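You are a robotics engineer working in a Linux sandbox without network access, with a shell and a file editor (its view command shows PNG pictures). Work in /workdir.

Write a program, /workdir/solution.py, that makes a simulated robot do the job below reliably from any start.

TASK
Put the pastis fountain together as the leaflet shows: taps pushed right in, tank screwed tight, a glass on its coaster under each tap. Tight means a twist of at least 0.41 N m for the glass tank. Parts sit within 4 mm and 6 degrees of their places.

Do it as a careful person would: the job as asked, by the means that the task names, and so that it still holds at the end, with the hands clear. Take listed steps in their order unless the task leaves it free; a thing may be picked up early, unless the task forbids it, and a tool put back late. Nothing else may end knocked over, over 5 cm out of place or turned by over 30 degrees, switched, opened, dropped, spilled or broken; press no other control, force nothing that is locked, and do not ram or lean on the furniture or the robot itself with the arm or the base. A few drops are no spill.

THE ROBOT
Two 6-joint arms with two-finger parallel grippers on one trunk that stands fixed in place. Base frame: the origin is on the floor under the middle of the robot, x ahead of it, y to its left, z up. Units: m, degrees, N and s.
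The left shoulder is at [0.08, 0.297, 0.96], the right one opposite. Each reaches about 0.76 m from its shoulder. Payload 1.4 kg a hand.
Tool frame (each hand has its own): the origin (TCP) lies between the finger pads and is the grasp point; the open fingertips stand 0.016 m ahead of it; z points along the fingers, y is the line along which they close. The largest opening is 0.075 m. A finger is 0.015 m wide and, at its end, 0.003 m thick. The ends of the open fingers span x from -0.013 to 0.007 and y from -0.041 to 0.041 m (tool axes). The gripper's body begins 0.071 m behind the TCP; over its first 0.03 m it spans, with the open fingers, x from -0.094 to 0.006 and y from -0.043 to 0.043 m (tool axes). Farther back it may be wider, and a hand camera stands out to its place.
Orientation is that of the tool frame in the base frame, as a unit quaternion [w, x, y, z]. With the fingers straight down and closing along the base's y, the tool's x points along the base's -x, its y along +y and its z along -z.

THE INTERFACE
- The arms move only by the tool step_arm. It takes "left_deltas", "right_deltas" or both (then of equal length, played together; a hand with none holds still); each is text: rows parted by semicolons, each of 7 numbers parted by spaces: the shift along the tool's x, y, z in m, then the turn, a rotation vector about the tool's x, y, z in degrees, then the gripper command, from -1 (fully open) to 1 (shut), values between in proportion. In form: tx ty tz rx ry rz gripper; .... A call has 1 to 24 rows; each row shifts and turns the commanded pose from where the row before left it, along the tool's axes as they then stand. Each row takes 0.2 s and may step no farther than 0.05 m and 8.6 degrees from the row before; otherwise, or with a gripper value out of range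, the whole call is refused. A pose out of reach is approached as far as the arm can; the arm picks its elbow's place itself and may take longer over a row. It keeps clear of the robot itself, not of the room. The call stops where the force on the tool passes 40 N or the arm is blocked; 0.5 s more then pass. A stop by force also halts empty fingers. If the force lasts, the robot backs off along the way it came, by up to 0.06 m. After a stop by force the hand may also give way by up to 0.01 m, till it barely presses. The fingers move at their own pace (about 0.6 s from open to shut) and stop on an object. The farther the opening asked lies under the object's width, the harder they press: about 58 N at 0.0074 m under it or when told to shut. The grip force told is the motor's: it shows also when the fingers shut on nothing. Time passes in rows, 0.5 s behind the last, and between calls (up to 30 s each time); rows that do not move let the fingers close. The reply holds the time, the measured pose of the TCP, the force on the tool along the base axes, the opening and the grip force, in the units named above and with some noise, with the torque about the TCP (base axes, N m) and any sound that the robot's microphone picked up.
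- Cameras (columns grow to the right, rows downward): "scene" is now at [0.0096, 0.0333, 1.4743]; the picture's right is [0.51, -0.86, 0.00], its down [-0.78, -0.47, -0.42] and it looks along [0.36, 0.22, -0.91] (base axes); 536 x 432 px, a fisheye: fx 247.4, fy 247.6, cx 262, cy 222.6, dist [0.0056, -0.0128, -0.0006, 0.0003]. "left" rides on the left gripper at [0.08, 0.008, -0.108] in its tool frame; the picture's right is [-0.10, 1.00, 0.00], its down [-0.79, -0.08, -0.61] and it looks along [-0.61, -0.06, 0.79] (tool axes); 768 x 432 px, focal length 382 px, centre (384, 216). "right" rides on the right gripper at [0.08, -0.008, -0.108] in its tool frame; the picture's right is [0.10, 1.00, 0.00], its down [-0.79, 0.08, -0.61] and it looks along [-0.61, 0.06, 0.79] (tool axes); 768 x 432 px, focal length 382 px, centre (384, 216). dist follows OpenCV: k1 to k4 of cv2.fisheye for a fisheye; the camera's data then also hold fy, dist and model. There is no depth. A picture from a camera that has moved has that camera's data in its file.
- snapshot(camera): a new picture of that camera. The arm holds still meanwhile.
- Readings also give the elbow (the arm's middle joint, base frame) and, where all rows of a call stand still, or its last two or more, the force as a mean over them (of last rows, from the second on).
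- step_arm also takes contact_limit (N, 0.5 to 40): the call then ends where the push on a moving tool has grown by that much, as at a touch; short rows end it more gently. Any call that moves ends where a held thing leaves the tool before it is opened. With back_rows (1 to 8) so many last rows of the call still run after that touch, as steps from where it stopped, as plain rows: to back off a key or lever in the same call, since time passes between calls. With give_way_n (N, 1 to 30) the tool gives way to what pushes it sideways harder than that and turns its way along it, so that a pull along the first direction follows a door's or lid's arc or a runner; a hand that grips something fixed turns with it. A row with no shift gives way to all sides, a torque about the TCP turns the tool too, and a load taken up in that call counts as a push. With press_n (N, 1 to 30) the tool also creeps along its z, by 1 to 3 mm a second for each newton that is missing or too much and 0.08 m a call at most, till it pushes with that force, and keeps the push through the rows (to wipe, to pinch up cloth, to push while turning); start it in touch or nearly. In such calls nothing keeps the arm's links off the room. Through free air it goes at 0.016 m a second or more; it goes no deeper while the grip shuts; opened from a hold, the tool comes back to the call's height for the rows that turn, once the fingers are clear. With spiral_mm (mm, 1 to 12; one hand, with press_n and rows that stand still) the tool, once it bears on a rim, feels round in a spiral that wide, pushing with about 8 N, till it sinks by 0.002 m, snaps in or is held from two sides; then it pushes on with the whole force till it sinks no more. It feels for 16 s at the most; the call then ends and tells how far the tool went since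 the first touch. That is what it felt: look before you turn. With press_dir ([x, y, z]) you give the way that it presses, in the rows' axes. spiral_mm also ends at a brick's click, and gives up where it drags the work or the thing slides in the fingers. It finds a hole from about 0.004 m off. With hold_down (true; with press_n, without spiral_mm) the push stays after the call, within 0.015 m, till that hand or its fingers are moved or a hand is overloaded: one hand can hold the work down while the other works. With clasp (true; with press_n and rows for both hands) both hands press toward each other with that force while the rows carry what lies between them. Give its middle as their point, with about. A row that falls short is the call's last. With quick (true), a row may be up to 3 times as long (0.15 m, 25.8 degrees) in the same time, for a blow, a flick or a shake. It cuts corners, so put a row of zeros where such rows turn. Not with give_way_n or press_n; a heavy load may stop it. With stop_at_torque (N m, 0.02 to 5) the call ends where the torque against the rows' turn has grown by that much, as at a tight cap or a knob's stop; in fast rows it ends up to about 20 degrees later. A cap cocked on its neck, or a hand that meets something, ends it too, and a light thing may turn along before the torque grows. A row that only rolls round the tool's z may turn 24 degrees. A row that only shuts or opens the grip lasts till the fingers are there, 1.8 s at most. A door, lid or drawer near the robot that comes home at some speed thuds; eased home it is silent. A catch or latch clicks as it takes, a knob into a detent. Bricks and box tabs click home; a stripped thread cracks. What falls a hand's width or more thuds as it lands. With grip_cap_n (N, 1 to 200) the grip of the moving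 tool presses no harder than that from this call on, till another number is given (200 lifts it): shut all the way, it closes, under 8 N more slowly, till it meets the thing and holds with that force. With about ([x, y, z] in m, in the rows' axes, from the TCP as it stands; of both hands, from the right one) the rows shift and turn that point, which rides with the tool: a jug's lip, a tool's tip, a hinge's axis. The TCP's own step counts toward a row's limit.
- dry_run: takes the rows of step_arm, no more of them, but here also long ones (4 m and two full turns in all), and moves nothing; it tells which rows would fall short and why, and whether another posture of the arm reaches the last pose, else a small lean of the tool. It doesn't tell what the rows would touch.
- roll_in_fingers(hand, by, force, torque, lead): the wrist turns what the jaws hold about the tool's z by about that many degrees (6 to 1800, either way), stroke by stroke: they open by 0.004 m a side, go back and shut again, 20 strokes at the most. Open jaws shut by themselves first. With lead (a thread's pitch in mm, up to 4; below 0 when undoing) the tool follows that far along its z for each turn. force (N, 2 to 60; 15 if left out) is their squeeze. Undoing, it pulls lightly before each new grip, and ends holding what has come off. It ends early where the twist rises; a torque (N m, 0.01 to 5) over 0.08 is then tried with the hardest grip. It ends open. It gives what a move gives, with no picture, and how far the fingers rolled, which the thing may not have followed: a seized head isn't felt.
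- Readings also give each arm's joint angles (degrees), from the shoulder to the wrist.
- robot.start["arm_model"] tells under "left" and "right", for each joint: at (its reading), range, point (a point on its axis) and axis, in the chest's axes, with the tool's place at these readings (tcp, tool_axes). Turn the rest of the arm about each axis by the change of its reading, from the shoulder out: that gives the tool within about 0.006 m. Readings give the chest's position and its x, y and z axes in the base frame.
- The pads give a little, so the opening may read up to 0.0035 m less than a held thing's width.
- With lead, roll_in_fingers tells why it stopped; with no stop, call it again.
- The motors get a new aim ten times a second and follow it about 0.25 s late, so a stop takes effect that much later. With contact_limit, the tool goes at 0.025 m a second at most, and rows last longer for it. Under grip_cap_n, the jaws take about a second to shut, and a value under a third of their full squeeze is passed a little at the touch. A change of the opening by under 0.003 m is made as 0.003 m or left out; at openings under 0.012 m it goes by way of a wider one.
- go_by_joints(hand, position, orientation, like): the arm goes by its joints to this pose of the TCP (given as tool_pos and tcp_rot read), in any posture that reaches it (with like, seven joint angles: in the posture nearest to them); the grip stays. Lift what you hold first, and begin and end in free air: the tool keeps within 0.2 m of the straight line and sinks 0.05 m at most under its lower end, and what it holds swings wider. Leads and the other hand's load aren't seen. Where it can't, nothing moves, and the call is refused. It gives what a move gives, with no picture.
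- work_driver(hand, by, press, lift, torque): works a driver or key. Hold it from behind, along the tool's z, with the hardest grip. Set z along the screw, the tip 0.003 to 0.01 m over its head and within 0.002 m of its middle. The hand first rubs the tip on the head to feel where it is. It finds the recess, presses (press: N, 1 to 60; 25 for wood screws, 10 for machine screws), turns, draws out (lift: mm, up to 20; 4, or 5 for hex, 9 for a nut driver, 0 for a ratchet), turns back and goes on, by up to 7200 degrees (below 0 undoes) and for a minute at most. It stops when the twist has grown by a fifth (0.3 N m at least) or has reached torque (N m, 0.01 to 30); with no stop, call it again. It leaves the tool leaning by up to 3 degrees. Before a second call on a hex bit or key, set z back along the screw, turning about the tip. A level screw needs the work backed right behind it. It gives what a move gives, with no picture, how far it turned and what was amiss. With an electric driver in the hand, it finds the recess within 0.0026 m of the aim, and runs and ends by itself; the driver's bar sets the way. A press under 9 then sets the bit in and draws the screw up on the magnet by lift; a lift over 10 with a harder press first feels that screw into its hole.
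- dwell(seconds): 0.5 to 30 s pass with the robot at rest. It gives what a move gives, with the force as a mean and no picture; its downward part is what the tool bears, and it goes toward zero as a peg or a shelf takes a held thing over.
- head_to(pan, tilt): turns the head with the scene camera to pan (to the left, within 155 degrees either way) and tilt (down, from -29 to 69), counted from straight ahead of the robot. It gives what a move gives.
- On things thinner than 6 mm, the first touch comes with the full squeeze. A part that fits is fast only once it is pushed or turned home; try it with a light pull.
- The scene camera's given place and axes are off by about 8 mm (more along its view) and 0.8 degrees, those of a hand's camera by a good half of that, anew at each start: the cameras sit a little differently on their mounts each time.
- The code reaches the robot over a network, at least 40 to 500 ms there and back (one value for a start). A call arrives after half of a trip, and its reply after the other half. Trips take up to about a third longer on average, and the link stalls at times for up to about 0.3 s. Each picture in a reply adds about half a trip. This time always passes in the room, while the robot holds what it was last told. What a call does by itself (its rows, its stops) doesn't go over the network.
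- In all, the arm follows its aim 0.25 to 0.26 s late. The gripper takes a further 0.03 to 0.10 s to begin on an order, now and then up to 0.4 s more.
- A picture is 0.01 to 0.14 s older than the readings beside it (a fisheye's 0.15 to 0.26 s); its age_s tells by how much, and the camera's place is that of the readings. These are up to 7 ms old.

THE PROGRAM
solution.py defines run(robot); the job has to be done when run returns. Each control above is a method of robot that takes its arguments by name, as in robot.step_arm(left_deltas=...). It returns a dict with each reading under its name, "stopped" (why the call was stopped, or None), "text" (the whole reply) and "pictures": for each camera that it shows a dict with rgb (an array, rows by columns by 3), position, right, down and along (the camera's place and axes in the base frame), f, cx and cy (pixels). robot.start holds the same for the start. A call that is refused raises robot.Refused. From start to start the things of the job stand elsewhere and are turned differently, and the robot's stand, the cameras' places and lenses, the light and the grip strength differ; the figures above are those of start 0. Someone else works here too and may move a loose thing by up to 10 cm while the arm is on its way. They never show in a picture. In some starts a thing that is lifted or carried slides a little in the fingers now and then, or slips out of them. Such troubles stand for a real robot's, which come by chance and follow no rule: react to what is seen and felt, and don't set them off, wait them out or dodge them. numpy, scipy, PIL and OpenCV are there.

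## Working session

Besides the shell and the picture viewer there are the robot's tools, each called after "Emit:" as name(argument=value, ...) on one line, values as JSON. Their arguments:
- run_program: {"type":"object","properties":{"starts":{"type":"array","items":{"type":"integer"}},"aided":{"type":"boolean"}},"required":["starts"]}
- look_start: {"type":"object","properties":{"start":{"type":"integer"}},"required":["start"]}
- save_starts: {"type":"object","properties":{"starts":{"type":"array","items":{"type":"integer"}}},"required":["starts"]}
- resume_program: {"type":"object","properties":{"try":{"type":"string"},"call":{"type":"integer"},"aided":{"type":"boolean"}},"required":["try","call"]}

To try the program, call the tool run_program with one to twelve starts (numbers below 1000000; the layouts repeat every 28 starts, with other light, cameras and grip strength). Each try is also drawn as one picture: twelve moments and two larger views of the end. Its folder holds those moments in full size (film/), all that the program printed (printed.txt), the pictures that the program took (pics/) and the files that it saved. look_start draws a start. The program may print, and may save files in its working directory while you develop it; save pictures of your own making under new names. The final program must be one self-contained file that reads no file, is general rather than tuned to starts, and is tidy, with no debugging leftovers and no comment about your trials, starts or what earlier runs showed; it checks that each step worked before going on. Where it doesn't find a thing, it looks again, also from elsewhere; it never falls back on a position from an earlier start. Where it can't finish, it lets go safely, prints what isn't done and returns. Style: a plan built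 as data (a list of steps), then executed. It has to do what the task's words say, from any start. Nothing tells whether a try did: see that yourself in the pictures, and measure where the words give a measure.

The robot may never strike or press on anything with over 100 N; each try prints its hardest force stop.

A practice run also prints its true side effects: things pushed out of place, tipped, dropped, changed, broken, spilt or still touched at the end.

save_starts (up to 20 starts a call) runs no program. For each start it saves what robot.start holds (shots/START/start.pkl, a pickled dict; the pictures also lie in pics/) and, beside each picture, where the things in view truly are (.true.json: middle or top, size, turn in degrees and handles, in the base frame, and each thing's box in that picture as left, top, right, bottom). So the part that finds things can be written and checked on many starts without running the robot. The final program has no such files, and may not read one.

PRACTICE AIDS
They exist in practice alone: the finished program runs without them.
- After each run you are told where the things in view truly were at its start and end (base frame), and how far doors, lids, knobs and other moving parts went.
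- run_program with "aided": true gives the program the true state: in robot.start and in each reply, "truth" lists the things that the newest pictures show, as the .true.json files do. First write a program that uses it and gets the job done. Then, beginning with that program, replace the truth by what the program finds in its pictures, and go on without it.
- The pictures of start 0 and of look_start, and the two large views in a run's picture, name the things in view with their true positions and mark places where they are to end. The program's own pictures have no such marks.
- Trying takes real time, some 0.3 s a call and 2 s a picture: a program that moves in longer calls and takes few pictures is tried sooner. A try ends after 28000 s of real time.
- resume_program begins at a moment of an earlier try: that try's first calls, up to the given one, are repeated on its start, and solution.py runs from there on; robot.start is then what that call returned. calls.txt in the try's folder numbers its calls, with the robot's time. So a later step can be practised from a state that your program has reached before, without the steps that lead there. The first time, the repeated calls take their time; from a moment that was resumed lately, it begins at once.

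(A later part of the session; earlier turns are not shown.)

```bash
cd /workdir && ls -la . src dev runs && wc -l src/*.py dev/*.py
```

```text
.:
total 40
drwxr-xr-x  8 agent agent 4096 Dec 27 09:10 .
drwxr-xr-x 22 root  root  4096 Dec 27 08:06 ..
drwxr-xr-x  4 agent agent 4096 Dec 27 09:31 dev
drwxr-xr-x  2 agent agent 4096 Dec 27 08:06 pics
drwxr-xr-x 16 agent agent 4096 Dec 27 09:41 runs
drwxr-xr-x 30 agent agent 4096 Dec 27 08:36 shots
-rw-r--r--  1 agent agent 1448 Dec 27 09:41 solution.py
drwxr-xr-x  2 agent agent 4096 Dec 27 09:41 src
drwxr-xr-x  3 agent agent 4096 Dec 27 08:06 start0

dev:
total 10864
drwxr-xr-x 4 agent agent    4096 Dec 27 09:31 .
drwxr-xr-x 8 agent agent    4096 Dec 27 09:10 ..
drwxr-xr-x 2 agent agent    4096 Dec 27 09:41 __pycache__
-rw-r--r-- 1 agent agent 2841504 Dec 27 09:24 a.png
-rw-r--r-- 1 agent agent 2687237 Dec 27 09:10 b.png
-rw-r--r-- 1 agent agent     527 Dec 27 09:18 cal_cache.py
drwxr-xr-x 2 agent agent    4096 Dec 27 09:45 ck
-rw-r--r-- 1 agent agent     672 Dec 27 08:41 crop.py
-rw-r--r-- 1 agent agent     410 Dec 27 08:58 devlog.py
-rw-r--r-- 1 agent agent    3733 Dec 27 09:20 env.py
-rw-r--r-- 1 agent agent    1283 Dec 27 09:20 g_hand.py
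-rw-r--r-- 1 agent agent    4823 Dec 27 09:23 g_parts.py
-rw-r--r-- 1 agent agent    3337 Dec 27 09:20 geo.py
-rw-r--r-- 1 agent agent    1933 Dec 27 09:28 harness.py
-rw-r--r-- 1 agent agent    2445 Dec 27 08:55 kfit.py
-rw-r--r-- 1 agent agent    1540 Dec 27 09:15 kfit2.py
-rw-r--r-- 1 agent agent     960 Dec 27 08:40 kin0.py
-rw-r--r-- 1 agent agent    3573 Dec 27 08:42 lib0.py
-rw-r--r-- 1 agent agent 2723266 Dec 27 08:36 m0.png
-rw-r--r-- 1 agent agent 2707265 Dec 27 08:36 m1.png
-rw-r--r-- 1 agent agent    2171 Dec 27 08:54 mask_left.png
-rw-r--r-- 1 agent agent    2829 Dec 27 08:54 mask_right.png
-rw-r--r-- 1 agent agent     706 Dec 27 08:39 mm.py
-rw-r--r-- 1 agent agent     418 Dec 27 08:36 mont.py
-rw-r--r-- 1 agent agent     927 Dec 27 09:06 plot.py
-rw-r--r-- 1 agent agent    5589 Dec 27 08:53 sfm.py
-rw-r--r-- 1 agent agent     621 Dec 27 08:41 t1.py
-rw-r--r-- 1 agent agent     279 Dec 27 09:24 t10.py
-rw-r--r-- 1 agent agent     789 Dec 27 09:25 t11.py
-rw-r--r-- 1 agent agent    1092 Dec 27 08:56 t2.py
-rw-r--r-- 1 agent agent     433 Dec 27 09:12 t3.py
-rw-r--r-- 1 agent agent    1499 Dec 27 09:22 t4.py
-rw-r--r-- 1 agent agent     750 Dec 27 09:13 t5.py
-rw-r--r-- 1 agent agent     634 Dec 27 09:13 t6.py
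-rw-r--r-- 1 agent agent    1789 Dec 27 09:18 t7.py
-rw-r--r-- 1 agent agent     225 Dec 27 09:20 t8.py
-rw-r--r-- 1 agent agent     517 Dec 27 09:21 t9.py
-rw-r--r-- 1 agent agent     689 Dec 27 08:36 tab.py
-rw-r--r-- 1 agent agent     375 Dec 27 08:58 tmpview.py
-rw-r--r-- 1 agent agent    4329 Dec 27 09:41 x1.py

runs:
total 64
drwxr-xr-x 16 agent agent 4096 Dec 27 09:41 .
drwxr-xr-x  8 agent agent 4096 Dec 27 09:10 ..
drwxr-xr-x  3 agent agent 4096 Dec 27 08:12 002_start1
drwxr-xr-x  4 agent agent 4096 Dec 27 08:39 004_start0
drwxr-xr-x  4 agent agent 4096 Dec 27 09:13 005_start23
drwxr-xr-x  4 agent agent 4096 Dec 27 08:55 006_start1
drwxr-xr-x  4 agent agent 4096 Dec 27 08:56 006_start7
drwxr-xr-x  4 agent agent 4096 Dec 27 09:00 007_start0
drwxr-xr-x  4 agent agent 4096 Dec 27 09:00 007_start14
drwxr-xr-x  4 agent agent 4096 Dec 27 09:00 007_start23
drwxr-xr-x  4 agent agent 4096 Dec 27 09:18 008_start0
drwxr-xr-x  4 agent agent 4096 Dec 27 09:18 008_start14
drwxr-xr-x  4 agent agent 4096 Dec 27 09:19 008_start23
drwxr-xr-x  4 agent agent 4096 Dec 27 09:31 009_start23
drwxr-xr-x  4 agent agent 4096 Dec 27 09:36 010_start23
drwxr-xr-x  4 agent agent 4096 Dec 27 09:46 011_start23

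src:
total 72
drwxr-xr-x 2 agent agent 4096 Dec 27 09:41 .
drwxr-xr-x 8 agent agent 4096 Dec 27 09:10 ..
-rw-r--r-- 1 agent agent 6112 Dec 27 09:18 p1_base.py
-rw-r--r-- 1 agent agent 7985 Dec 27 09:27 p2_rig.py
-rw-r--r-- 1 agent agent 6937 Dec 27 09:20 p3_shapes.py
-rw-r--r-- 1 agent agent 7425 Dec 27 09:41 p4_parts.py
-rw-r--r-- 1 agent agent 7284 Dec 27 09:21 p5_sight.py
-rw-r--r-- 1 agent agent 8920 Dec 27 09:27 p6_calib.py
-rw-r--r-- 1 agent agent 5493 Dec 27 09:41 p7_room.py
-rw-r--r-- 1 agent agent 1737 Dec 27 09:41 p8_job.py
  167 src/p1_base.py
  162 src/p2_rig.py
  139 src/p3_shapes.py
  128 src/p4_parts.py
  131 src/p5_sight.py
  140 src/p6_calib.py
  103 src/p7_room.py
   30 src/p8_job.py
    7 dev/cal_cache.py
   13 dev/crop.py
   10 dev/devlog.py
   62 dev/env.py
   16 dev/g_hand.py
   52 dev/g_parts.py
   37 dev/geo.py
   37 dev/harness.py
   39 dev/kfit.py
   25 dev/kfit2.py
   21 dev/kin0.py
   65 dev/lib0.py
   14 dev/mm.py
   11 dev/mont.py
   13 dev/plot.py
   81 dev/sfm.py
   13 dev/t1.py
    3 dev/t10.py
   13 dev/t11.py
   18 dev/t2.py
    8 dev/t3.py
   19 dev/t4.py
   11 dev/t5.py
   13 dev/t6.py
   32 dev/t7.py
    6 dev/t8.py
    8 dev/t9.py
   12 dev/tab.py
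    5 dev/tmpview.py
   65 dev/x1.py
 1729 total
```

```bash
cd /workdir && cat src/p1_base.py src/p2_rig.py
```

```text
"""Assembles the pastis fountain in the order of its leaflet."""
import copy
import functools
import itertools

import cv2
import numpy as np
from scipy import ndimage, sparse
from scipy.spatial import ConvexHull
from scipy.spatial.transform import Rotation

HANDS = ("left", "right")
SIDE = {"left": 1, "right": -1}
OTHER = {"left": "right", "right": "left"}
UP = np.array([0.0, 0.0, 1.0])


class Trouble(Exception):
    """A step did not work out as it should."""


# ---------------------------------------------------------------- poses (4 x 4 matrices, metres and degrees)

def pose(position=(0, 0, 0), rotation=None):
    result = np.eye(4)
    result[:3, 3] = position
    if rotation is not None:
        result[:3, :3] = rotation
    return result


def spin(vector):
    return Rotation.from_rotvec(vector, degrees=True).as_matrix()


def spin_of(rotation):
    return Rotation.from_matrix(rotation[..., :3, :3]).as_rotvec(degrees=True)


def nudge(values):
    """The pose of three shifts and a rotation vector."""
    return pose(values[:3], spin(values[3:6]))


def turn_x(angle):
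    return pose(rotation=spin([angle, 0, 0]))


def turn_y(angle):
    return pose(rotation=spin([0, angle, 0]))


def turn_z(angle):
    return pose(rotation=spin([0, 0, angle]))


def shift(x=0.0, y=0.0, z=0.0):
    return pose((x, y, z))


def inverse(frame):
    return pose(-frame[:3, :3].T @ frame[:3, 3], frame[:3, :3].T)


def carry(frame, points):
    return np.asarray(points) @ frame[:3, :3].T + frame[:3, 3]


def unit(vectors):
    return vectors / np.maximum(np.linalg.norm(vectors, axis=-1, keepdims=True), 1e-12)


def wrap(angle, period=360):
    return (angle + period / 2) % period - period / 2


def yaw_of(frame):
    return np.degrees(np.arctan2(frame[1, 0], frame[0, 0]))


def tilt_of(frame):
    return np.degrees(np.arccos(np.clip(frame[2, 2], -1, 1)))


def upright(frame):
    return pose(frame[:3, 3]) @ turn_z(yaw_of(frame))


def distance(first, second):
    return np.linalg.norm(first[:3, 3] - second[:3, 3])


def angle_between(first, second):
    return np.linalg.norm(spin_of(first[:3, :3].T @ second[:3, :3]))


def blend(first, second, share):
    """The pose a share of the way along the straight line between two poses."""
    turn = spin_of(first[:3, :3].T @ second[:3, :3])
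    return pose(first[:3, 3] + share * (second[:3, 3] - first[:3, 3]), first[:3, :3] @ spin(share * turn))


def pointing(heading=0.0, lean=0.0):
    """A tool with level jaws whose fingers lean from straight down toward a heading."""
    return turn_z(heading) @ turn_y(180 - lean)


# ---------------------------------------------------------------- the arms' kinematics

JOINT_LOW = np.array([-148.0, -88, 22, -88, 2, -118])
JOINT_HIGH = np.array([173.0, 118, 175, 88, 178, 118])
JOINT_HOME = np.array([0.0, 0, 90, 0, 90, 0])
JOINT_POINTS = np.array([[0, 0, 0], [0.02, 0, 0], [0.02, 0, 0.264], [0.265, 0, 0.324], [0.339, 0, 0.324],
                         [0.374, 0, 0.324]])
TOOL_AT_HOME = shift(0.5053, 0, 0.28) @ turn_y(90)
WRIST_IN_TOOL = np.array([-0.044, 0, -0.1663])


class Chain:
    """Forward and inverse kinematics of one arm."""

    def __init__(self, hand, chest):
        self.side = side = SIDE[hand]
        self.base = np.asarray(chest) + [0.06, 0.3 * side, 0]
        self.offsets = np.zeros(6)  # true minus read joint angles
        self.axes = np.array([[0, 0, -side], [0, 1, 0], [0, 1, 0], [0, 1, 0], [0, 0, side], [-side, 0, 0]], float)

    def links(self, joints):
        """Points on the joint axes, the axes and the tool pose, for one or many postures."""
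        turns = (joints + self.offsets - JOINT_HOME)[..., None] * self.axes
        turns = spin(turns.reshape(-1, 3)).reshape(turns.shape + (3,))
        rotation, point, points, axes = np.eye(3), self.base, [], []
        for index, link in enumerate(np.diff(np.vstack([JOINT_POINTS, TOOL_AT_HOME[:3, 3]]), axis=0)):
            rotation = rotation @ turns[..., index, :, :]
            axes.append(rotation @ self.axes[index])
            points.append(point + 0 * axes[-1])
            point = point + rotation @ link
        tool = np.zeros(point.shape[:-1] + (4, 4))
        tool[..., :3, :3], tool[..., :3, 3], tool[..., 3, 3] = rotation @ TOOL_AT_HOME[:3, :3], point, 1
        return np.stack(points, -2), np.stack(axes, -2), tool

    def tool(self, joints):
        return self.links(joints)[2]

    def jacobian(self, joints, point=None):
        """Shift of a point on the tool (m) and turn of the tool (rad) for each radian of each joint."""
        points, axes, tool = self.links(joints)
        return np.vstack([np.cross(axes, (tool[:3, 3] if point is None else point) - points).T, axes.T])

    def solve(self, tool):
        """The joint angles for one or many tool poses; NaN where the arm is too short."""
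        x, y, z = np.moveaxis(tool[..., :3, :3] @ WRIST_IN_TOOL + tool[..., :3, 3] - self.base, -1, 0)
        heading = np.arctan2(y, x)
        ahead = np.stack([np.cos(heading), np.sin(heading), 0 * heading], -1)
        across, fingers = np.cross(UP, ahead), tool[..., :3, 2]
        pitch = np.arctan2(-fingers[..., 2], (fingers * ahead).sum(-1))
        swing = np.arcsin(np.clip((fingers * across).sum(-1), -1, 1))
        under = -np.sin(pitch)[..., None] * ahead - np.cos(pitch)[..., None] * UP
        roll = np.arctan2(-(tool[..., :3, 1] * under).sum(-1), (tool[..., :3, 0] * under).sum(-1))
        out, up = np.hypot(x, y) - 0.02 - 0.074 * np.cos(pitch), z + 0.074 * np.sin(pitch)
        upper, fore = 0.264, np.hypot(0.245, 0.06)
        cosine = (out ** 2 + up ** 2 - upper ** 2 - fore ** 2) / (2 * upper * fore)
        bend = np.where(abs(cosine) <= 1, np.arccos(np.clip(cosine, -1, 1)), np.nan)
        shoulder = np.arctan2(out, up) - np.arctan2(fore * np.sin(bend), upper + fore * np.cos(bend))
        elbow = bend + np.arctan2(0.06, 0.245)
        return np.degrees(np.stack([-self.side * heading, shoulder, elbow, pitch + np.pi / 2 - shoulder - elbow,
                                    np.pi / 2 + self.side * swing, -self.side * roll], -1)) - self.offsets


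# ---------------------------------------------------------------- moving the arms and taking pictures

FULL_OPENING = 0.075
FRICTION = np.array([0.22, 0.62, 0.58, 0.44, 0.40, 0.38])  # how far each joint trails its aim, degrees
BREAKAWAY = np.array([0.13, 0.8, 0.5, 0.3, 0.28, 0.3])  # the lead that gets a joint moving again, degrees
STIFFNESS = np.array([1.4, 1.4, 1.4, 0.175, 0.175, 0.175])  # N m for each degree that a joint is off its aim


class Arm:
    """One arm: its readings, its calibration and the aim that its motors were last given."""

    def __init__(self, hand, start):
        self.hand = hand
        self.told = Chain(hand, start["chest position"])  # the arm as its readings tell it
        self.chain = Chain(hand, start["chest position"])  # the arm as it truly is
        self.read(start)
        self.aim = self.told.tool(self.joints)
        self.sag = np.zeros(6)  # the part of aim minus reading that is neither friction nor load
        self.grip, self.load = -1.0, None
        self.mount = self.given_mount = inverse(self.aim) @ given_camera(start["pictures"][hand])

    def read(self, reply):
        joints = np.delete(reply[self.hand + "_joint angles"], 2)
        jacobian = self.told.jacobian(joints)[:3] * np.radians(1)
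        miss = np.array(reply[self.hand + "_tool_pos"]) - self.told.tool(joints)[:3, 3]
        self.joints = joints + jacobian.T @ np.linalg.solve(jacobian @ jacobian.T + 4e-6 * np.eye(3), miss)
        self.width = reply[self.hand + "_gripper_width"]
        self.squeeze = reply[self.hand + "_finger_force"]
        self.force = np.array(reply[self.hand + "_force"])
        self.torque = np.array(reply[self.hand + "_wrist_torque"])

    @property
    def tool(self):
        return self.chain.tool(self.joints)

    @property
    def lag(self):
        return self.told.solve(self.aim) - self.joints

    def lead_for(self, joints, force=(0, 0, 0), torque=(0, 0, 0), point=None):
        """How far the aims must lead the joints for the tool to exert a force and a torque at a point."""
        return self.chain.jacobian(joints, point).T @ np.r_[force, torque] / STIFFNESS

    def bearing(self, joints):
        """The lead that bears the weight of the thing in the hand."""
        if self.load is None:
            return np.zeros(6)
        kind = self.load.kind
        return self.lead_for(joints, 9.81 * kind.mass * UP, point=carry(self.chain.tool(joints) @ self.load.hold, kind.middle))

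    def rows(self, postures):
        """Rows of step_arm that take the aim through joint postures; the aim is moved along."""
        rows = []
        for goal in self.told.tool(np.array(postures)):
            count = int(max(distance(self.aim, goal) / 0.049, angle_between(self.aim, goal) / 8.4)) + 1
            for aim in [blend(self.aim, goal, (index + 1) / count) for index in range(count - 1)] + [goal]:
                step = inverse(self.aim) @ aim
                rows.append(" ".join(f"{value:.6f}" for value in (*step[:3, 3], *spin_of(step), self.grip)))
                self.aim = aim
        return rows


def given_camera(picture):
    axes = np.array([picture["right"], picture["down"], picture["along"]]).T
    return pose(picture["position"], Rotation.from_matrix(axes).as_matrix())


def leeway(joints):
    """Degrees left to the nearest joint limit in one or many postures."""
    return np.nan_to_num(np.minimum(joints - JOINT_LOW, JOINT_HIGH - joints).min(-1), nan=-99)


def eased(count):
    """Shares of a way for its rows, shorter at both ends so that the arm does not swing."""
    steps = np.minimum(np.minimum(np.arange(count) + 1, (count - np.arange(count)) * 0.7), 2.0)
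    return np.cumsum(steps) / steps.sum()


class Rig:
    """The robot, moved in true (calibrated) poses."""

    def __init__(self, robot):
        self.robot = robot
        self.arms = {hand: Arm(hand, robot.start) for hand in HANDS}
        self.reply = robot.start

    def call(self, name, **arguments):
        try:
            self.reply = getattr(self.robot, name)(**arguments)
        except self.robot.Refused as refusal:
            raise Trouble(f"{name} was refused: {refusal}") from refusal
        if "left_joint angles" in self.reply:
            for arm in self.arms.values():
                arm.read(self.reply)
        return self.reply

    def send(self, aims, **options):
        """Runs the motors' aims through joint postures, given by arm. Returns why it stopped, or None."""
        rows = {arm: arm.rows(path) for arm, path in aims.items()}
        count = max(map(len, rows.values()))
        for arm, own in rows.items():
            own += [f"0 0 0 0 0 0 {arm.grip:.6f}"] * (count - len(own))
        for part in np.array_split(np.arange(count), -(-count // 24)):
            deltas = {arm.hand + "_deltas": ";".join(own[index] for index in part) for arm, own in rows.items()}
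            stopped = self.call("step_arm", **deltas, **options)["stopped"]
            if stopped:
                for arm in rows:
                    arm.aim = arm.told.tool(arm.joints + arm.sag)
                return stopped
        return None

    def follow(self, arm, postures, free=True, **options):
        """Takes the joints through postures, leading each by its friction. In free air the sag is learnt."""
        anchor, way, aims = arm.joints, np.zeros(6), []
        lead = np.clip(arm.lag - arm.bearing(anchor) - arm.sag, -FRICTION, FRICTION)
        for posture in postures:
            moving = abs(posture - anchor) > 0.04
            way = np.where(moving, np.sign(posture - anchor), way)
            anchor, lead = np.where(moving, posture, anchor), np.where(moving, way * FRICTION, lead)
            aims.append(posture + lead + arm.sag + arm.bearing(posture))
        stopped = self.send({arm: np.clip(aims, JOINT_LOW - [0, 0, 6, 0, 0, 0], JOINT_HIGH)}, **options)
        if free and not stopped:
            self.learn(arm, np.where(way != 0, postures[-1] - arm.joints, 0))
        return stopped

    @staticmethod
    def learn(arm, miss):
        arm.sag = arm.sag + 0.35 * miss + 0.6 * (miss - np.clip(miss, -0.3, 0.3))

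    def line(self, arm, goal, step=0.02, turn=6.0, **options):
        """Moves the tool straight to a pose."""
        start = arm.tool
        length = max(distance(start, goal) / step, angle_between(start, goal) / turn)
        postures = arm.chain.solve(np.array([blend(start, goal, share) for share in eased(int(length + 1.9))]))
        if leeway(postures).min() < -3:
            raise Trouble(f"the {arm.hand} hand cannot reach along its way")
        return self.follow(arm, postures, **options)

    def settle(self, arm, goal, tolerance=0.0006, point=(0, 0, 0), tries=6):
        """Corrects the tool's pose in free air until a point of it (in tool axes) is where it should be."""
        for _ in range(tries):
            tool = arm.tool
            miss = np.r_[carry(goal, point) - carry(tool, point), np.radians(spin_of(goal @ inverse(tool))) * 0.04]
            if np.linalg.norm(miss) < tolerance:
                return
            jacobian = arm.chain.jacobian(arm.joints, carry(tool, point)) * np.radians(np.repeat([1, 0.04], 3))[:, None]
            reluctance = np.diag(np.array([0.3, 1.6, 0.6, 0.25, 0.2, 0.1]) / 1000) ** 2
            step = np.linalg.solve(jacobian.T @ jacobian + reluctance, jacobian.T @ miss)
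            posture = arm.joints + step
            aim = posture + arm.sag + arm.bearing(posture) + BREAKAWAY * np.tanh(step / 0.12)
            if self.send({arm: [np.clip(aim, JOINT_LOW - [0, 0, 6, 0, 0, 0], JOINT_HIGH)]}):
                return
            self.learn(arm, posture - arm.joints)

    def fingers(self, arm, opening, force=200):
        arm.grip = float(np.clip(1 - 2 * opening / FULL_OPENING, -1, 1))
        return self.send({arm: [arm.told.solve(arm.aim)]}, grip_cap_n=force)

    def picture(self, arm):
        return View(arm, self.call("snapshot", camera=arm.hand)["pictures"][arm.hand])
```

```bash
cd /workdir && cat src/p3_shapes.py src/p4_parts.py src/p5_sight.py
```

```text
# ---------------------------------------------------------------- solids, given in millimetres

SPACING = 0.0016  # between the points of an outline
CREASE = np.cos(np.radians(33))


def along_lines(starts, ends):
    """Evenly spaced points on straight lines, with their directions and the line that each lies on."""
    counts = np.maximum(np.round(np.linalg.norm(ends - starts, axis=1) / SPACING).astype(int), 1)
    line = np.repeat(np.arange(len(counts)), counts)
    share = (np.arange(len(line)) - (np.cumsum(counts) - counts)[line] + 0.5) / counts[line]
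    return starts[line] + share[:, None] * (ends - starts)[line], unit(ends - starts)[line], line


class Lathe:
    """A solid of revolution. Its closed profile of (radius, height) corners runs outward first, then upward."""

    def __init__(self, profile, frame=np.eye(4), clear=False):
        self.frame, self.clear = frame, clear
        self.corners = np.array(profile, float) / 1000
        self.sides = np.roll(self.corners, -1, 0) - self.corners
        self.normals = unit(self.sides[:, ::-1] * [1, -1])
        self.walls = ConvexHull(np.vstack([self.corners, self.corners * [-1, 1]])).equations
        counts = np.round(2 * np.pi * self.corners[:, 0] / SPACING).astype(int)
        self.ring = np.repeat(np.arange(len(counts)), counts)
        angles = np.concatenate([np.linspace(0, 2 * np.pi, count, endpoint=False) for count in counts])
        self.outward = np.c_[np.cos(angles), np.sin(angles), 0 * angles]

    @staticmethod
    def swept(flat, outward):
        return flat[:, :1] * outward + flat[:, 1:] * UP

    def outline(self, eye):
        """Points, directions and outward normals of the rims and silhouettes that face an eye."""
        points = self.swept(self.corners[self.ring], self.outward)
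        before, after = (self.swept(self.normals[self.ring - back], self.outward) for back in (1, 0))
        facing = [((eye - points) * normal).sum(1) > 0 for normal in (before, after)]
        sharp = (before * after).sum(1) < CREASE
        shown = (facing[0] != facing[1]) | (sharp & (facing[0] | self.clear))
        found = [(points[shown], np.cross(UP, self.outward[shown]), unit(before + after)[shown])]
        with np.errstate(divide="ignore", invalid="ignore"):
            cosine = (self.corners[:, 0] - self.normals[:, 1] / self.normals[:, 0] * (eye[2] - self.corners[:, 1]))
            cosine /= np.hypot(*eye[:2])
        for sign in (1, -1):
            own = np.flatnonzero((abs(cosine) < 1) & (self.corners[:, 0] + self.sides[:, 0] / 2 > 0))
            angles = np.arctan2(eye[1], eye[0]) + sign * np.arccos(cosine[own])
            outward = np.c_[np.cos(angles), np.sin(angles), 0 * angles]
            points, directions, line = along_lines(self.swept(self.corners[own], outward),
                                                   self.swept((self.corners + self.sides)[own], outward))
            found.append((points, directions, self.swept(self.normals[own], outward)[line]))
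        return [np.vstack(column) for column in zip(*found)]

    def hides(self, points, eye):
        """Whether the solid lies between each point and the eye."""
        ray = eye - points
        (radius, height), (out, up) = self.corners.T[..., None], self.sides.T[..., None]
        up = np.where(abs(up) < 1e-6, 1e-6, up)
        start, growth = radius + out / up * (points[:, 2] - height), out / up * ray[:, 2]
        a = (ray[:, :2] ** 2).sum(1) - growth ** 2
        b = (ray[:, :2] * points[:, :2]).sum(1) - start * growth
        square = b ** 2 - a * ((points[:, :2] ** 2).sum(1) - start ** 2)
        share = (-b + np.array([-1, 1])[:, None, None] * np.sqrt(np.maximum(square, 0))) / a
        level = (points[:, 2] + share * ray[:, 2] - height) / up
        return ((square > 0) & (share > 0) & (share < 1) & (level > 0) & (level < 1)).any((0, 1))

    def gap(self, points):
        """About how far points lie outside the solid, its hollows filled."""
        flat = np.stack([np.hypot(points[..., 0], points[..., 1]), points[..., 2]], -1)
        return (flat @ self.walls[:, :2].T + self.walls[:, 2]).max(-1)


class Hull:
    """A convex solid, from its corners."""

    def __init__(self, corners, frame=np.eye(4), clear=False):
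        self.frame, self.clear = frame, clear
        self.corners = np.array(corners, float) / 1000
        hull = ConvexHull(self.corners)
        self.walls = np.unique(hull.equations.round(7), axis=0)
        face, corner = np.nonzero(hull.neighbors > np.arange(len(hull.simplices))[:, None])
        normals = np.stack([hull.equations[face, :3], hull.equations[hull.neighbors[face, corner], :3]], 1)
        ends = np.stack([hull.simplices[face, corner - 1], hull.simplices[face, corner - 2]], 1)
        bent = normals.prod(1).sum(1) < 0.99999
        self.points, self.directions, line = along_lines(*self.corners[ends[bent].T])
        self.normals = normals[bent][line]

    def outline(self, eye):
        facing = ((eye - self.points)[:, None] * self.normals).sum(2) > 0
        shown = (facing[:, 0] != facing[:, 1]) | (facing[:, 0] & (self.normals.prod(1).sum(1) < CREASE))
        return self.points[shown], self.directions[shown], unit(self.normals[shown].sum(1))

    def hides(self, points, eye):
        near, far = (place @ self.walls[:, :3].T + self.walls[:, 3] for place in (points, eye))
        share = near / np.where(near == far, 1e-12, near - far)
        return np.where(near >= far, share, 0).max(1, initial=0) < np.where(near < far, share, 1).min(1, initial=1)

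    def gap(self, points):
        return (points @ self.walls[:, :3].T + self.walls[:, 3]).max(-1)


def rod(radius, low, high, frame=np.eye(4)):
    return Lathe([(0, low), (radius, low), (radius, high), (0, high)], frame)


def box(xs, ys, zs, frame=np.eye(4)):
    return Hull(list(itertools.product(xs, ys, zs)), frame)


def outline(solids, eye):
    """Points and directions of the edges of solids that an eye sees."""
    found = []
    for solid in solids:
        points, directions, normals = solid.outline(carry(inverse(solid.frame), eye))
        found.append((carry(solid.frame, points), directions @ solid.frame[:3, :3].T, normals @ solid.frame[:3, :3].T))
    points, directions, normals = (np.vstack(column) for column in zip(*found))
    shown = ~hidden(solids, points + 0.0003 * normals, eye)
    return points[shown], directions[shown]


def hidden(solids, points, eye):
    result = np.zeros(len(points), bool)
    for solid in solids:
        if not solid.clear:
            back = inverse(solid.frame)
            result |= solid.hides(carry(back, points), carry(back, eye))
    return result


def gap(solids, points):
    return np.min([solid.gap(carry(inverse(solid.frame), points)) for solid in solids], 0)


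def moved(solids, frame):
    copies = [copy.copy(solid) for solid in solids]
    for solid in copies:
        solid.frame = frame @ solid.frame
    return copies


# ---------------------------------------------------------------- the shapes of the hand and the parts

# a finger's corners in the tool frame; y counts outward from half the opening
BLADE = [(6.5, -0.8, 12.2), (6.5, 2, 12.2), (-5.9, 0.1, 13.7), (-5.9, 2, 13.7), (8.6, 2.2, -56), (6, 14, -56),
         (-67.9, 3.4, -56), (-67.9, 9.4, -56), (-21.6, 0.3, -4), (-21.6, 3.3, -4)]
WEDGE = [(7.4, 4.9, -11), (6.4, 2.4, -11), (-26, 3.9, -11), (7.7, 23.2, -56), (7.7, 4, -56), (-58, 14.5, -56),
         (-58, 6, -56)]


@functools.lru_cache(64)
def finger_solids(width):
    return [Hull(np.array(corners) * [1, side, 1] + [0, side * width * 500, 0])
            for corners in (BLADE, WEDGE) for side in (1, -1)]


@functools.lru_cache(64)
def hand_screens(hand, width):
    """Solids a little larger than what the hand hides from its camera."""
    half = width * 500
    grown = [Hull([np.add(corner, step) * [1, side, 1] + [0, side * half, 0] for corner in corners
                   for step in ((0.7, 0.7, 0.7), (-0.7, -0.7, 0.7))]) for corners in (BLADE, WEDGE) for side in (1, -1)]
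    roots = [box((-90, 9), (side * (half + 1), side * (half + 26)), (-75, -55)) for side in (1, -1)]
    return grown + roots + [box((-90, 9), (SIDE[hand] * (half - 37), SIDE[hand] * (half + 26)), (-90, -62))]


@functools.lru_cache(64)
def hand_balls(width):
    """Balls (x, y, z, radius) in the tool frame that fill the fingers, the gripper and its camera."""
    chains = [((4.7, 1.5, 14.4), (-4.3, 1.5, 14.4), 1.6, 1.6, 3), ((4.7, 2, 8), (4.5, 3, -11), 2, 3, 4),
              ((-8.5, 2, 8), (-25, 3, -11), 2, 3, 5), ((3.5, 4.5, -18), (-2, 13, -53), 4.5, 11, 5),
              ((-29, 4, -18), (-56, 11, -52), 4, 9, 6), ((-4, 2.5, -3), (-27, 12, -50), 2.5, 10, 6),
              ((-3, 14, -62), (-84, 14, -62), 12, 11, 6)]
    finger = np.vstack([np.linspace((*start, first), (*end, last), count) for start, end, first, last, count in chains])
    balls = [(finger + [0, width * 500, 0, 0]) * [1, side, 1, 1] for side in (1, -1)]
    balls.append([(x, y, -82, 18) for x in np.linspace(-79, -9, 4) for y in np.linspace(-29, 29, 4)])
    balls.append([(-44, 0, -115, 33), (-44, 0, -140, 33), (-44, 0, -166, 40), (-80, 0, -105, 18)])
    balls.append([(84, 0, -113, 24), (58, 0, -120, 12), (35, 0, -124, 12), (10, 0, -128, 12)])
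    return np.vstack(balls) / 1000


def squares(*levels):
    """The corners of a square bar along z, from (height, half width) pairs."""
    return [(x * half, y * half, z) for z, half in levels for x in (1, -1) for y in (1, -1)]


class Kind:
    """A kind of part. Its frame has z up; period is the turn about z after which it looks the same (0: any)."""

    def __init__(self, name, solids, mass, period=0, stand=(), rest=0.0):
        self.name, self.solids, self.mass, self.period = name, solids, mass, period
        self.stand, self.rest = list(stand), rest  # what it lies on at first, and how high above the board that is
        eyes = np.vstack([np.eye(3), -np.eye(3)]) + 0.3
        points = np.vstack([outline(solids, eye)[0] for eye in eyes])
        self.points = points[np.unique(np.floor(points / 0.007), axis=0, return_index=True)[1]]
        self.middle = (points.min(0) + points.max(0)) / 2
        self.radius = np.linalg.norm(points - self.middle, axis=1).max()
        self.turns = np.array([turn_z(angle) for angle in range(0, 360, period or 15)])


ALONG_X = turn_y(90)
FOOT = Kind("foot", [
    box((-118, 118), (-51.7, 51.7), (0, 16)),
    Lathe([(0, 16), (26.8, 16), (26.8, 19.5), (14.9, 28), (7.7, 39.3), (0, 39.3)]),
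    Lathe([(0, 38), (7.4, 38), (12.8, 56.8), (8.7, 85), (6.6, 111), (0, 111)]),
    Lathe([(0, 110), (6.2, 110), (12.8, 117.6), (12.8, 122), (0, 122)]),
    Hull(squares((121, 6), (136.6, 6), (139, 4.3))),
    *(Lathe([(31.9, 16), (34.1, 16), (34.1, 18), (31.9, 18)], shift(x)) for x in (-0.072, 0.072))], 1.15, 180)
COASTER = Kind("coaster", [Lathe([(0, 0), (29, 0), (29, 14), (26, 14), (24.2, 4), (0, 4)])], 0.03)
GLASS = Kind("glass", [
    Lathe([(0, 0), (21, 0), (28, 74), (0, 74)], clear=True), Lathe([(26.9, 62), (27.1, 62), (27.4, 67), (27.2, 67)]),
    Lathe([(0, 9.8), (19.3, 9.8), (0, 9.9)], clear=True)], 0.1)
BLOCK = Kind("block", [
    box((-27.8, 27.8), (-13.8, 13.8), (0, 24)),
    Lathe([(0, 23), (15.5, 23), (15.5, 27), (8.8, 27), (8.8, 37.5), (7.1, 40), (0, 40)]),
    *(box((27 * side, 27.82 * side), (-4.4, 4.4), (7.6, 16.4)) for side in (1, -1))], 0.2, 180)
TAP = Kind("tap", [
    Hull(squares((-17, 2.8), (-15.4, 4.5), (0.5, 4.5)), ALONG_X),
    Lathe([(0, 0), (8, 0), (8, 3.2), (4.7, 3.2), (4.7, 37), (0, 37)], ALONG_X),
    Lathe([(0, -6), (7.8, -6), (8.5, 9.3), (2.9, 11.3), (2.9, 15), (0, 15)], shift(0.02)),
    Hull([(20 + x * (2.8 - cut[0]), y * (12.9 - cut[1]), 20.7 + z * (6.4 - cut[2])) for cut in 1.2 - 1.2 * np.eye(3)
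          for x, y, z in itertools.product((1, -1), repeat=3)]),
    rod(3.5, 36, 43, ALONG_X), rod(3.5, -16.4, -0.5, shift(0.044))], 0.04, 360,
    [box((-15.7, -2), (4.9, 8.8), (-22, 3.5)), box((-15.7, -2), (-8.8, -4.9), (-22, 3.5)),
     box((30.2, 35), (-8.5, 8.5), (-22, -4.9))], 0.022)
SEAL = Kind("seal", [Lathe([(10.1, 0), (18.3, 0), (18.3, 5), (10.1, 5)])], 0.005, 0,
            [Lathe([(0, -10), (14, -10), (14, 0), (8, 0), (8, 6), (0, 6)])], 0.01)
TANK = Kind("tank", [
    Lathe([(0, 0), (17, 0), (17, 12), (20.3, 15), (0, 15)]),
    Lathe([(0, 11), (18, 11), (31.5, 20), (40.2, 30), (45.7, 42), (46.8, 52), (43.7, 63), (34.8, 74), (28.4, 85), (0, 85)],
          clear=True),
    Lathe([(26.2, 85), (28.4, 85), (28.4, 100), (26.2, 100)])], 0.25)
SIEVE = Kind("sieve", [Lathe([(0, 0), (22, 0), (24.7, 4.5), (24.7, 29), (28.5, 29), (28.5, 43), (26.5, 43), (25, 40.5),
                              (25, 32), (21.5, 32), (21.5, 3), (0, 3)])], 0.05)
LID = Kind("lid", [
    Lathe([(0, 0), (23.4, 0), (23.4, 6.5), (29.5, 6.5), (29.5, 9.5), (15, 17), (3, 21), (0, 21)]),
    Lathe([(0, 20), (3, 20), (3, 26.7), (8.3, 26.7), (8.3, 37.7), (3.9, 42), (0, 42)])], 0.04)
BOARD = Kind("board", [box((-165, 165), (-440, 440), (-12, 0))], 0, 180)


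class Grip:
    """A way to hold a part. The jaws close along the part's y axis turned by a heading, round a point on its x axis.

    Lengths are in mm: floor is how low on the part the fingertips go, depth where on the pads the part's upright
    axis crosses them. force is the squeeze in N.
    """

    def __init__(self, width, floor, depth, force, heading=0, x=0, leans=(0, 10, 20, 30, 38, 45, 52), penalty=0.0):
        self.width, self.force, self.leans, self.penalty = width / 1000, force, np.array(leans), penalty
        self.opening = min(self.width + 0.02, FULL_OPENING)
        self.pad = shift(z=depth / 1000)
        heights = floor + (16 - depth) * np.cos(np.radians(leans)) + 5.5 * np.sin(np.radians(leans))
        self.tools = np.array([shift(x / 1000, 0, height / 1000) @ pointing(heading, lean) @ inverse(self.pad)
                               for height, lean in zip(heights, leans)])


GRIPS = {
    FOOT: [Grip(12, 124.5, 9, 200, heading) for heading in (0, 90)],
    COASTER: [Grip(58, 5, 11, 20)],
    GLASS: [Grip(55, 52, 3, 18)],
    BLOCK: [Grip(56, 6, 7, 40, 90), Grip(28, 6, 7, 40, 0, -19, penalty=1.5)],
    TAP: [Grip(5.6, 13, 10, 200, heading, 20) for heading in (90, -90)],
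    SEAL: [Grip(37, -1.5, 13, 4)],
    TANK: [Grip(57, 87, 10, 30)],
    SIEVE: [Grip(57, 31.5, 10, 20)],
    LID: [Grip(16.6, 26, 9, 25)],
}


# ---------------------------------------------------------------- pictures, and fitting shapes to their edges

COLOUR_MIX = np.array([[0.4, 0.4, 0.2], [0.8, 0, -0.8], [1.2, -1.2, 0]], np.float32)  # lightness and two hues


class View:
    """A picture of a hand camera, with the camera's true place."""

    def __init__(self, arm, picture):
        self.arm, self.joints, self.width = arm, arm.joints.copy(), arm.width
        self.rgb = np.ascontiguousarray(picture["rgb"])
        self.focal, self.centre = picture["f"], np.array([picture["cx"], picture["cy"]]) - 0.5
        self.camera = arm.tool @ arm.mount

    @property
    def eye(self):
        return self.camera[:3, 3]

    @property
    def tool(self):
        return self.camera @ inverse(self.arm.mount)

    def project(self, points):
        local = carry(inverse(self.camera), points)
        return local[..., :2] / np.maximum(local[..., 2:], 0.01) * self.focal + self.centre

    def frames(self, pixels, margin=4):
        return ((pixels > margin) & (pixels < np.array(self.rgb.shape[1::-1]) - 1 - margin)).all(-1)

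    def sees(self, points, screens=()):
        """Whether points lie in the picture, hidden neither by the hand nor by other solids."""
        hand = moved(hand_screens(self.arm.hand, self.width), self.tool)
        return self.frames(self.project(points)) & ~hidden(hand + list(screens), points, self.eye)

    def open_pixels(self):
        """A mask of the pixels that the hand does not cover."""
        mask = np.full(self.rgb.shape[:2], 255, np.uint8)
        for solid in moved(hand_screens(self.arm.hand, self.width), self.tool):
            corners = self.project(carry(solid.frame, solid.corners)).astype(np.int32)
            cv2.fillConvexPoly(mask, cv2.convexHull(corners), 0)
        return mask

    def colours(self, pixels):
        flat = pixels.reshape(-1, pixels.shape[-2], 2).astype(np.float32)
        values = cv2.remap(self.rgb.astype(np.float32), flat, None, cv2.INTER_LINEAR, borderMode=cv2.BORDER_REPLICATE)
        return values.reshape(pixels.shape[:-1] + (3,))

    def edges_across(self, pixels, normals, reach):
        """Offsets and strengths (0 to 1) of the best edges that cross each normal within reach."""
        offsets = np.arange(-reach - 3, reach + 3.1, 0.5)
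        sideways = np.array([-1.5, 0, 1.5])[:, None, None] * (normals[:, ::-1] * [1, -1])
        strips = self.colours((pixels + sideways)[:, :, None] + offsets[:, None] * normals[:, None])
        level = ndimage.uniform_filter1d(strips.mean((0, 3)), 9, axis=1) + 25
        strips = strips @ COLOUR_MIX.T
        across = np.linalg.norm(ndimage.gaussian_filter1d(strips.mean(0), 1.4, axis=1, order=1), axis=2) * 2
        along = np.linalg.norm(ndimage.gaussian_filter1d(strips[2] - strips[0], 1.4, axis=1), axis=2) / 3
        before, middle, after = across[:, 4:-6], across[:, 5:-5], across[:, 6:-4]
        contrast = (np.maximum(across - 1.5 * along - 1, 0) / level)[:, 5:-5]
        strength = contrast ** 2 / (contrast ** 2 + 0.045 ** 2) * ((middle > before) & (middle >= after))
        places = offsets[5:-5] + 0.25 * (after - before) / np.maximum(2 * middle - before - after, 1e-6)
        best = np.argsort(-strength, axis=1)[:, :2 + int(reach / 2)]
        return np.take_along_axis(places, best, 1).clip(-99, 99), np.take_along_axis(strength, best, 1)


class Fit:
    """Where a shape was found. support is the share of its outline that lies on edges in the pictures."""

    def __init__(self, place, support=0.0, points=0, covariance=np.eye(6)):
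        self.place, self.support, self.points, self.covariance = place, support, points, covariance


def sample_edges(solids, place, pivot, view, reach, screens, bare):
    """For the outline that a view shows: its shift per unit nudge about the pivot, and the edges near it."""
    points, directions = outline(solids, carry(inverse(place), view.eye))
    points, directions = carry(place, points), directions @ place[:3, :3].T
    pixels = view.project(points)
    tangents = view.project(points + SPACING * directions) - pixels
    lengths = np.linalg.norm(tangents, axis=1)
    kept = (view.frames(pixels) if bare else view.sees(points, screens)) & (lengths > 0.3)
    kept &= np.diff(np.floor(np.cumsum(np.minimum(lengths / 3, 1))), prepend=0) > 0
    if kept.sum() < 8:
        return None
    points, pixels, normals = points[kept], pixels[kept], unit(tangents[kept, ::-1] * [1, -1])
    depth = (points - view.eye) @ view.camera[:3, 2]
    slope = np.c_[normals * view.focal, -(normals * (pixels - view.centre)).sum(1)] / depth[:, None]
    slope = slope @ view.camera[:3, :3].T
    slope = np.c_[slope @ pivot[:3, :3], np.radians(np.cross(points - pivot[:3, 3], slope)) @ pivot[:3, :3]]
    return (slope, normals, *view.edges_across(pixels, normals, reach))


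def refine(solids, guess, views, spread, reach=8, pivot=None, screens=(), wobble=1.0, bare=False):
    """Fits a shape to the edges of pictures.

    spread is the guess's doubt along and about the pivot's axes (m and degrees), reach the first search
    distance in pixels and wobble the doubt of each camera's aim in pixels. screens may hide the shape.
    """
    pivot = guess if pivot is None else pivot
    random = np.random.default_rng(0)
    prior = np.r_[spread, np.full(2 * len(views), wobble if len(views) > 1 else 0.01)] ** -2.0
    values, place = np.zeros(len(prior)), guess
    for turn, reach in enumerate([reach, max(reach / 2, 3), 3]):
        blocks = []
        for index, view in enumerate(views):
            own = pose((pivot @ nudge(values))[:3, 3], pivot[:3, :3])
            sample = sample_edges(solids, place, own, view, reach + (len(views) > 1), screens, bare)
            if sample:
                slope = np.zeros((len(sample[0]), len(prior)))
                slope[:, :6], slope[:, 6 + 2 * index:8 + 2 * index] = sample[:2]
                blocks.append((slope, sample[2] + (sample[0] @ values[:6])[:, None], sample[3]))
        if not blocks:
            return Fit(guess)
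        slope, offsets, strengths = (np.vstack(column) for column in zip(*blocks))
        starts = values[None]
        if turn == 0:
            scatter = np.linalg.inv(slope[:, :6].T @ slope[:, :6] / len(slope) / (reach / 4) ** 2 + np.diag(prior[:6]))
            starts = np.zeros((int(1.5 * reach), len(prior)))
            starts[1:, :6] = random.normal(size=(len(starts) - 1, 6)) @ np.linalg.cholesky(scatter).T
        for width in np.geomspace(max(reach / 3.5, 1.3), 0.8, 9):
            misses = offsets - (starts @ slope.T)[..., None]
            pulls = strengths * np.exp(-0.5 * (misses / width) ** 2)
            total = pulls.sum(2)
            weights = total / (total + 0.25) / width ** 2 / 3
            normal = (slope.T * weights[:, None]) @ slope + np.diag(prior)
            pull = (weights * (pulls * misses).sum(2) / (total + 1e-9)) @ slope - prior * starts
            starts = starts + 1.3 * np.linalg.solve(normal, pull[..., None])[..., 0]
        best = np.argmax(np.log(total + 0.25).sum(1) / 3 - 0.5 * starts ** 2 @ prior)
        values = starts[best]
        place = pivot @ nudge(values) @ inverse(pivot) @ guess
    return Fit(place, pulls[best].max(1).mean(), len(slope), np.linalg.inv(normal[best])[:6, :6])
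```

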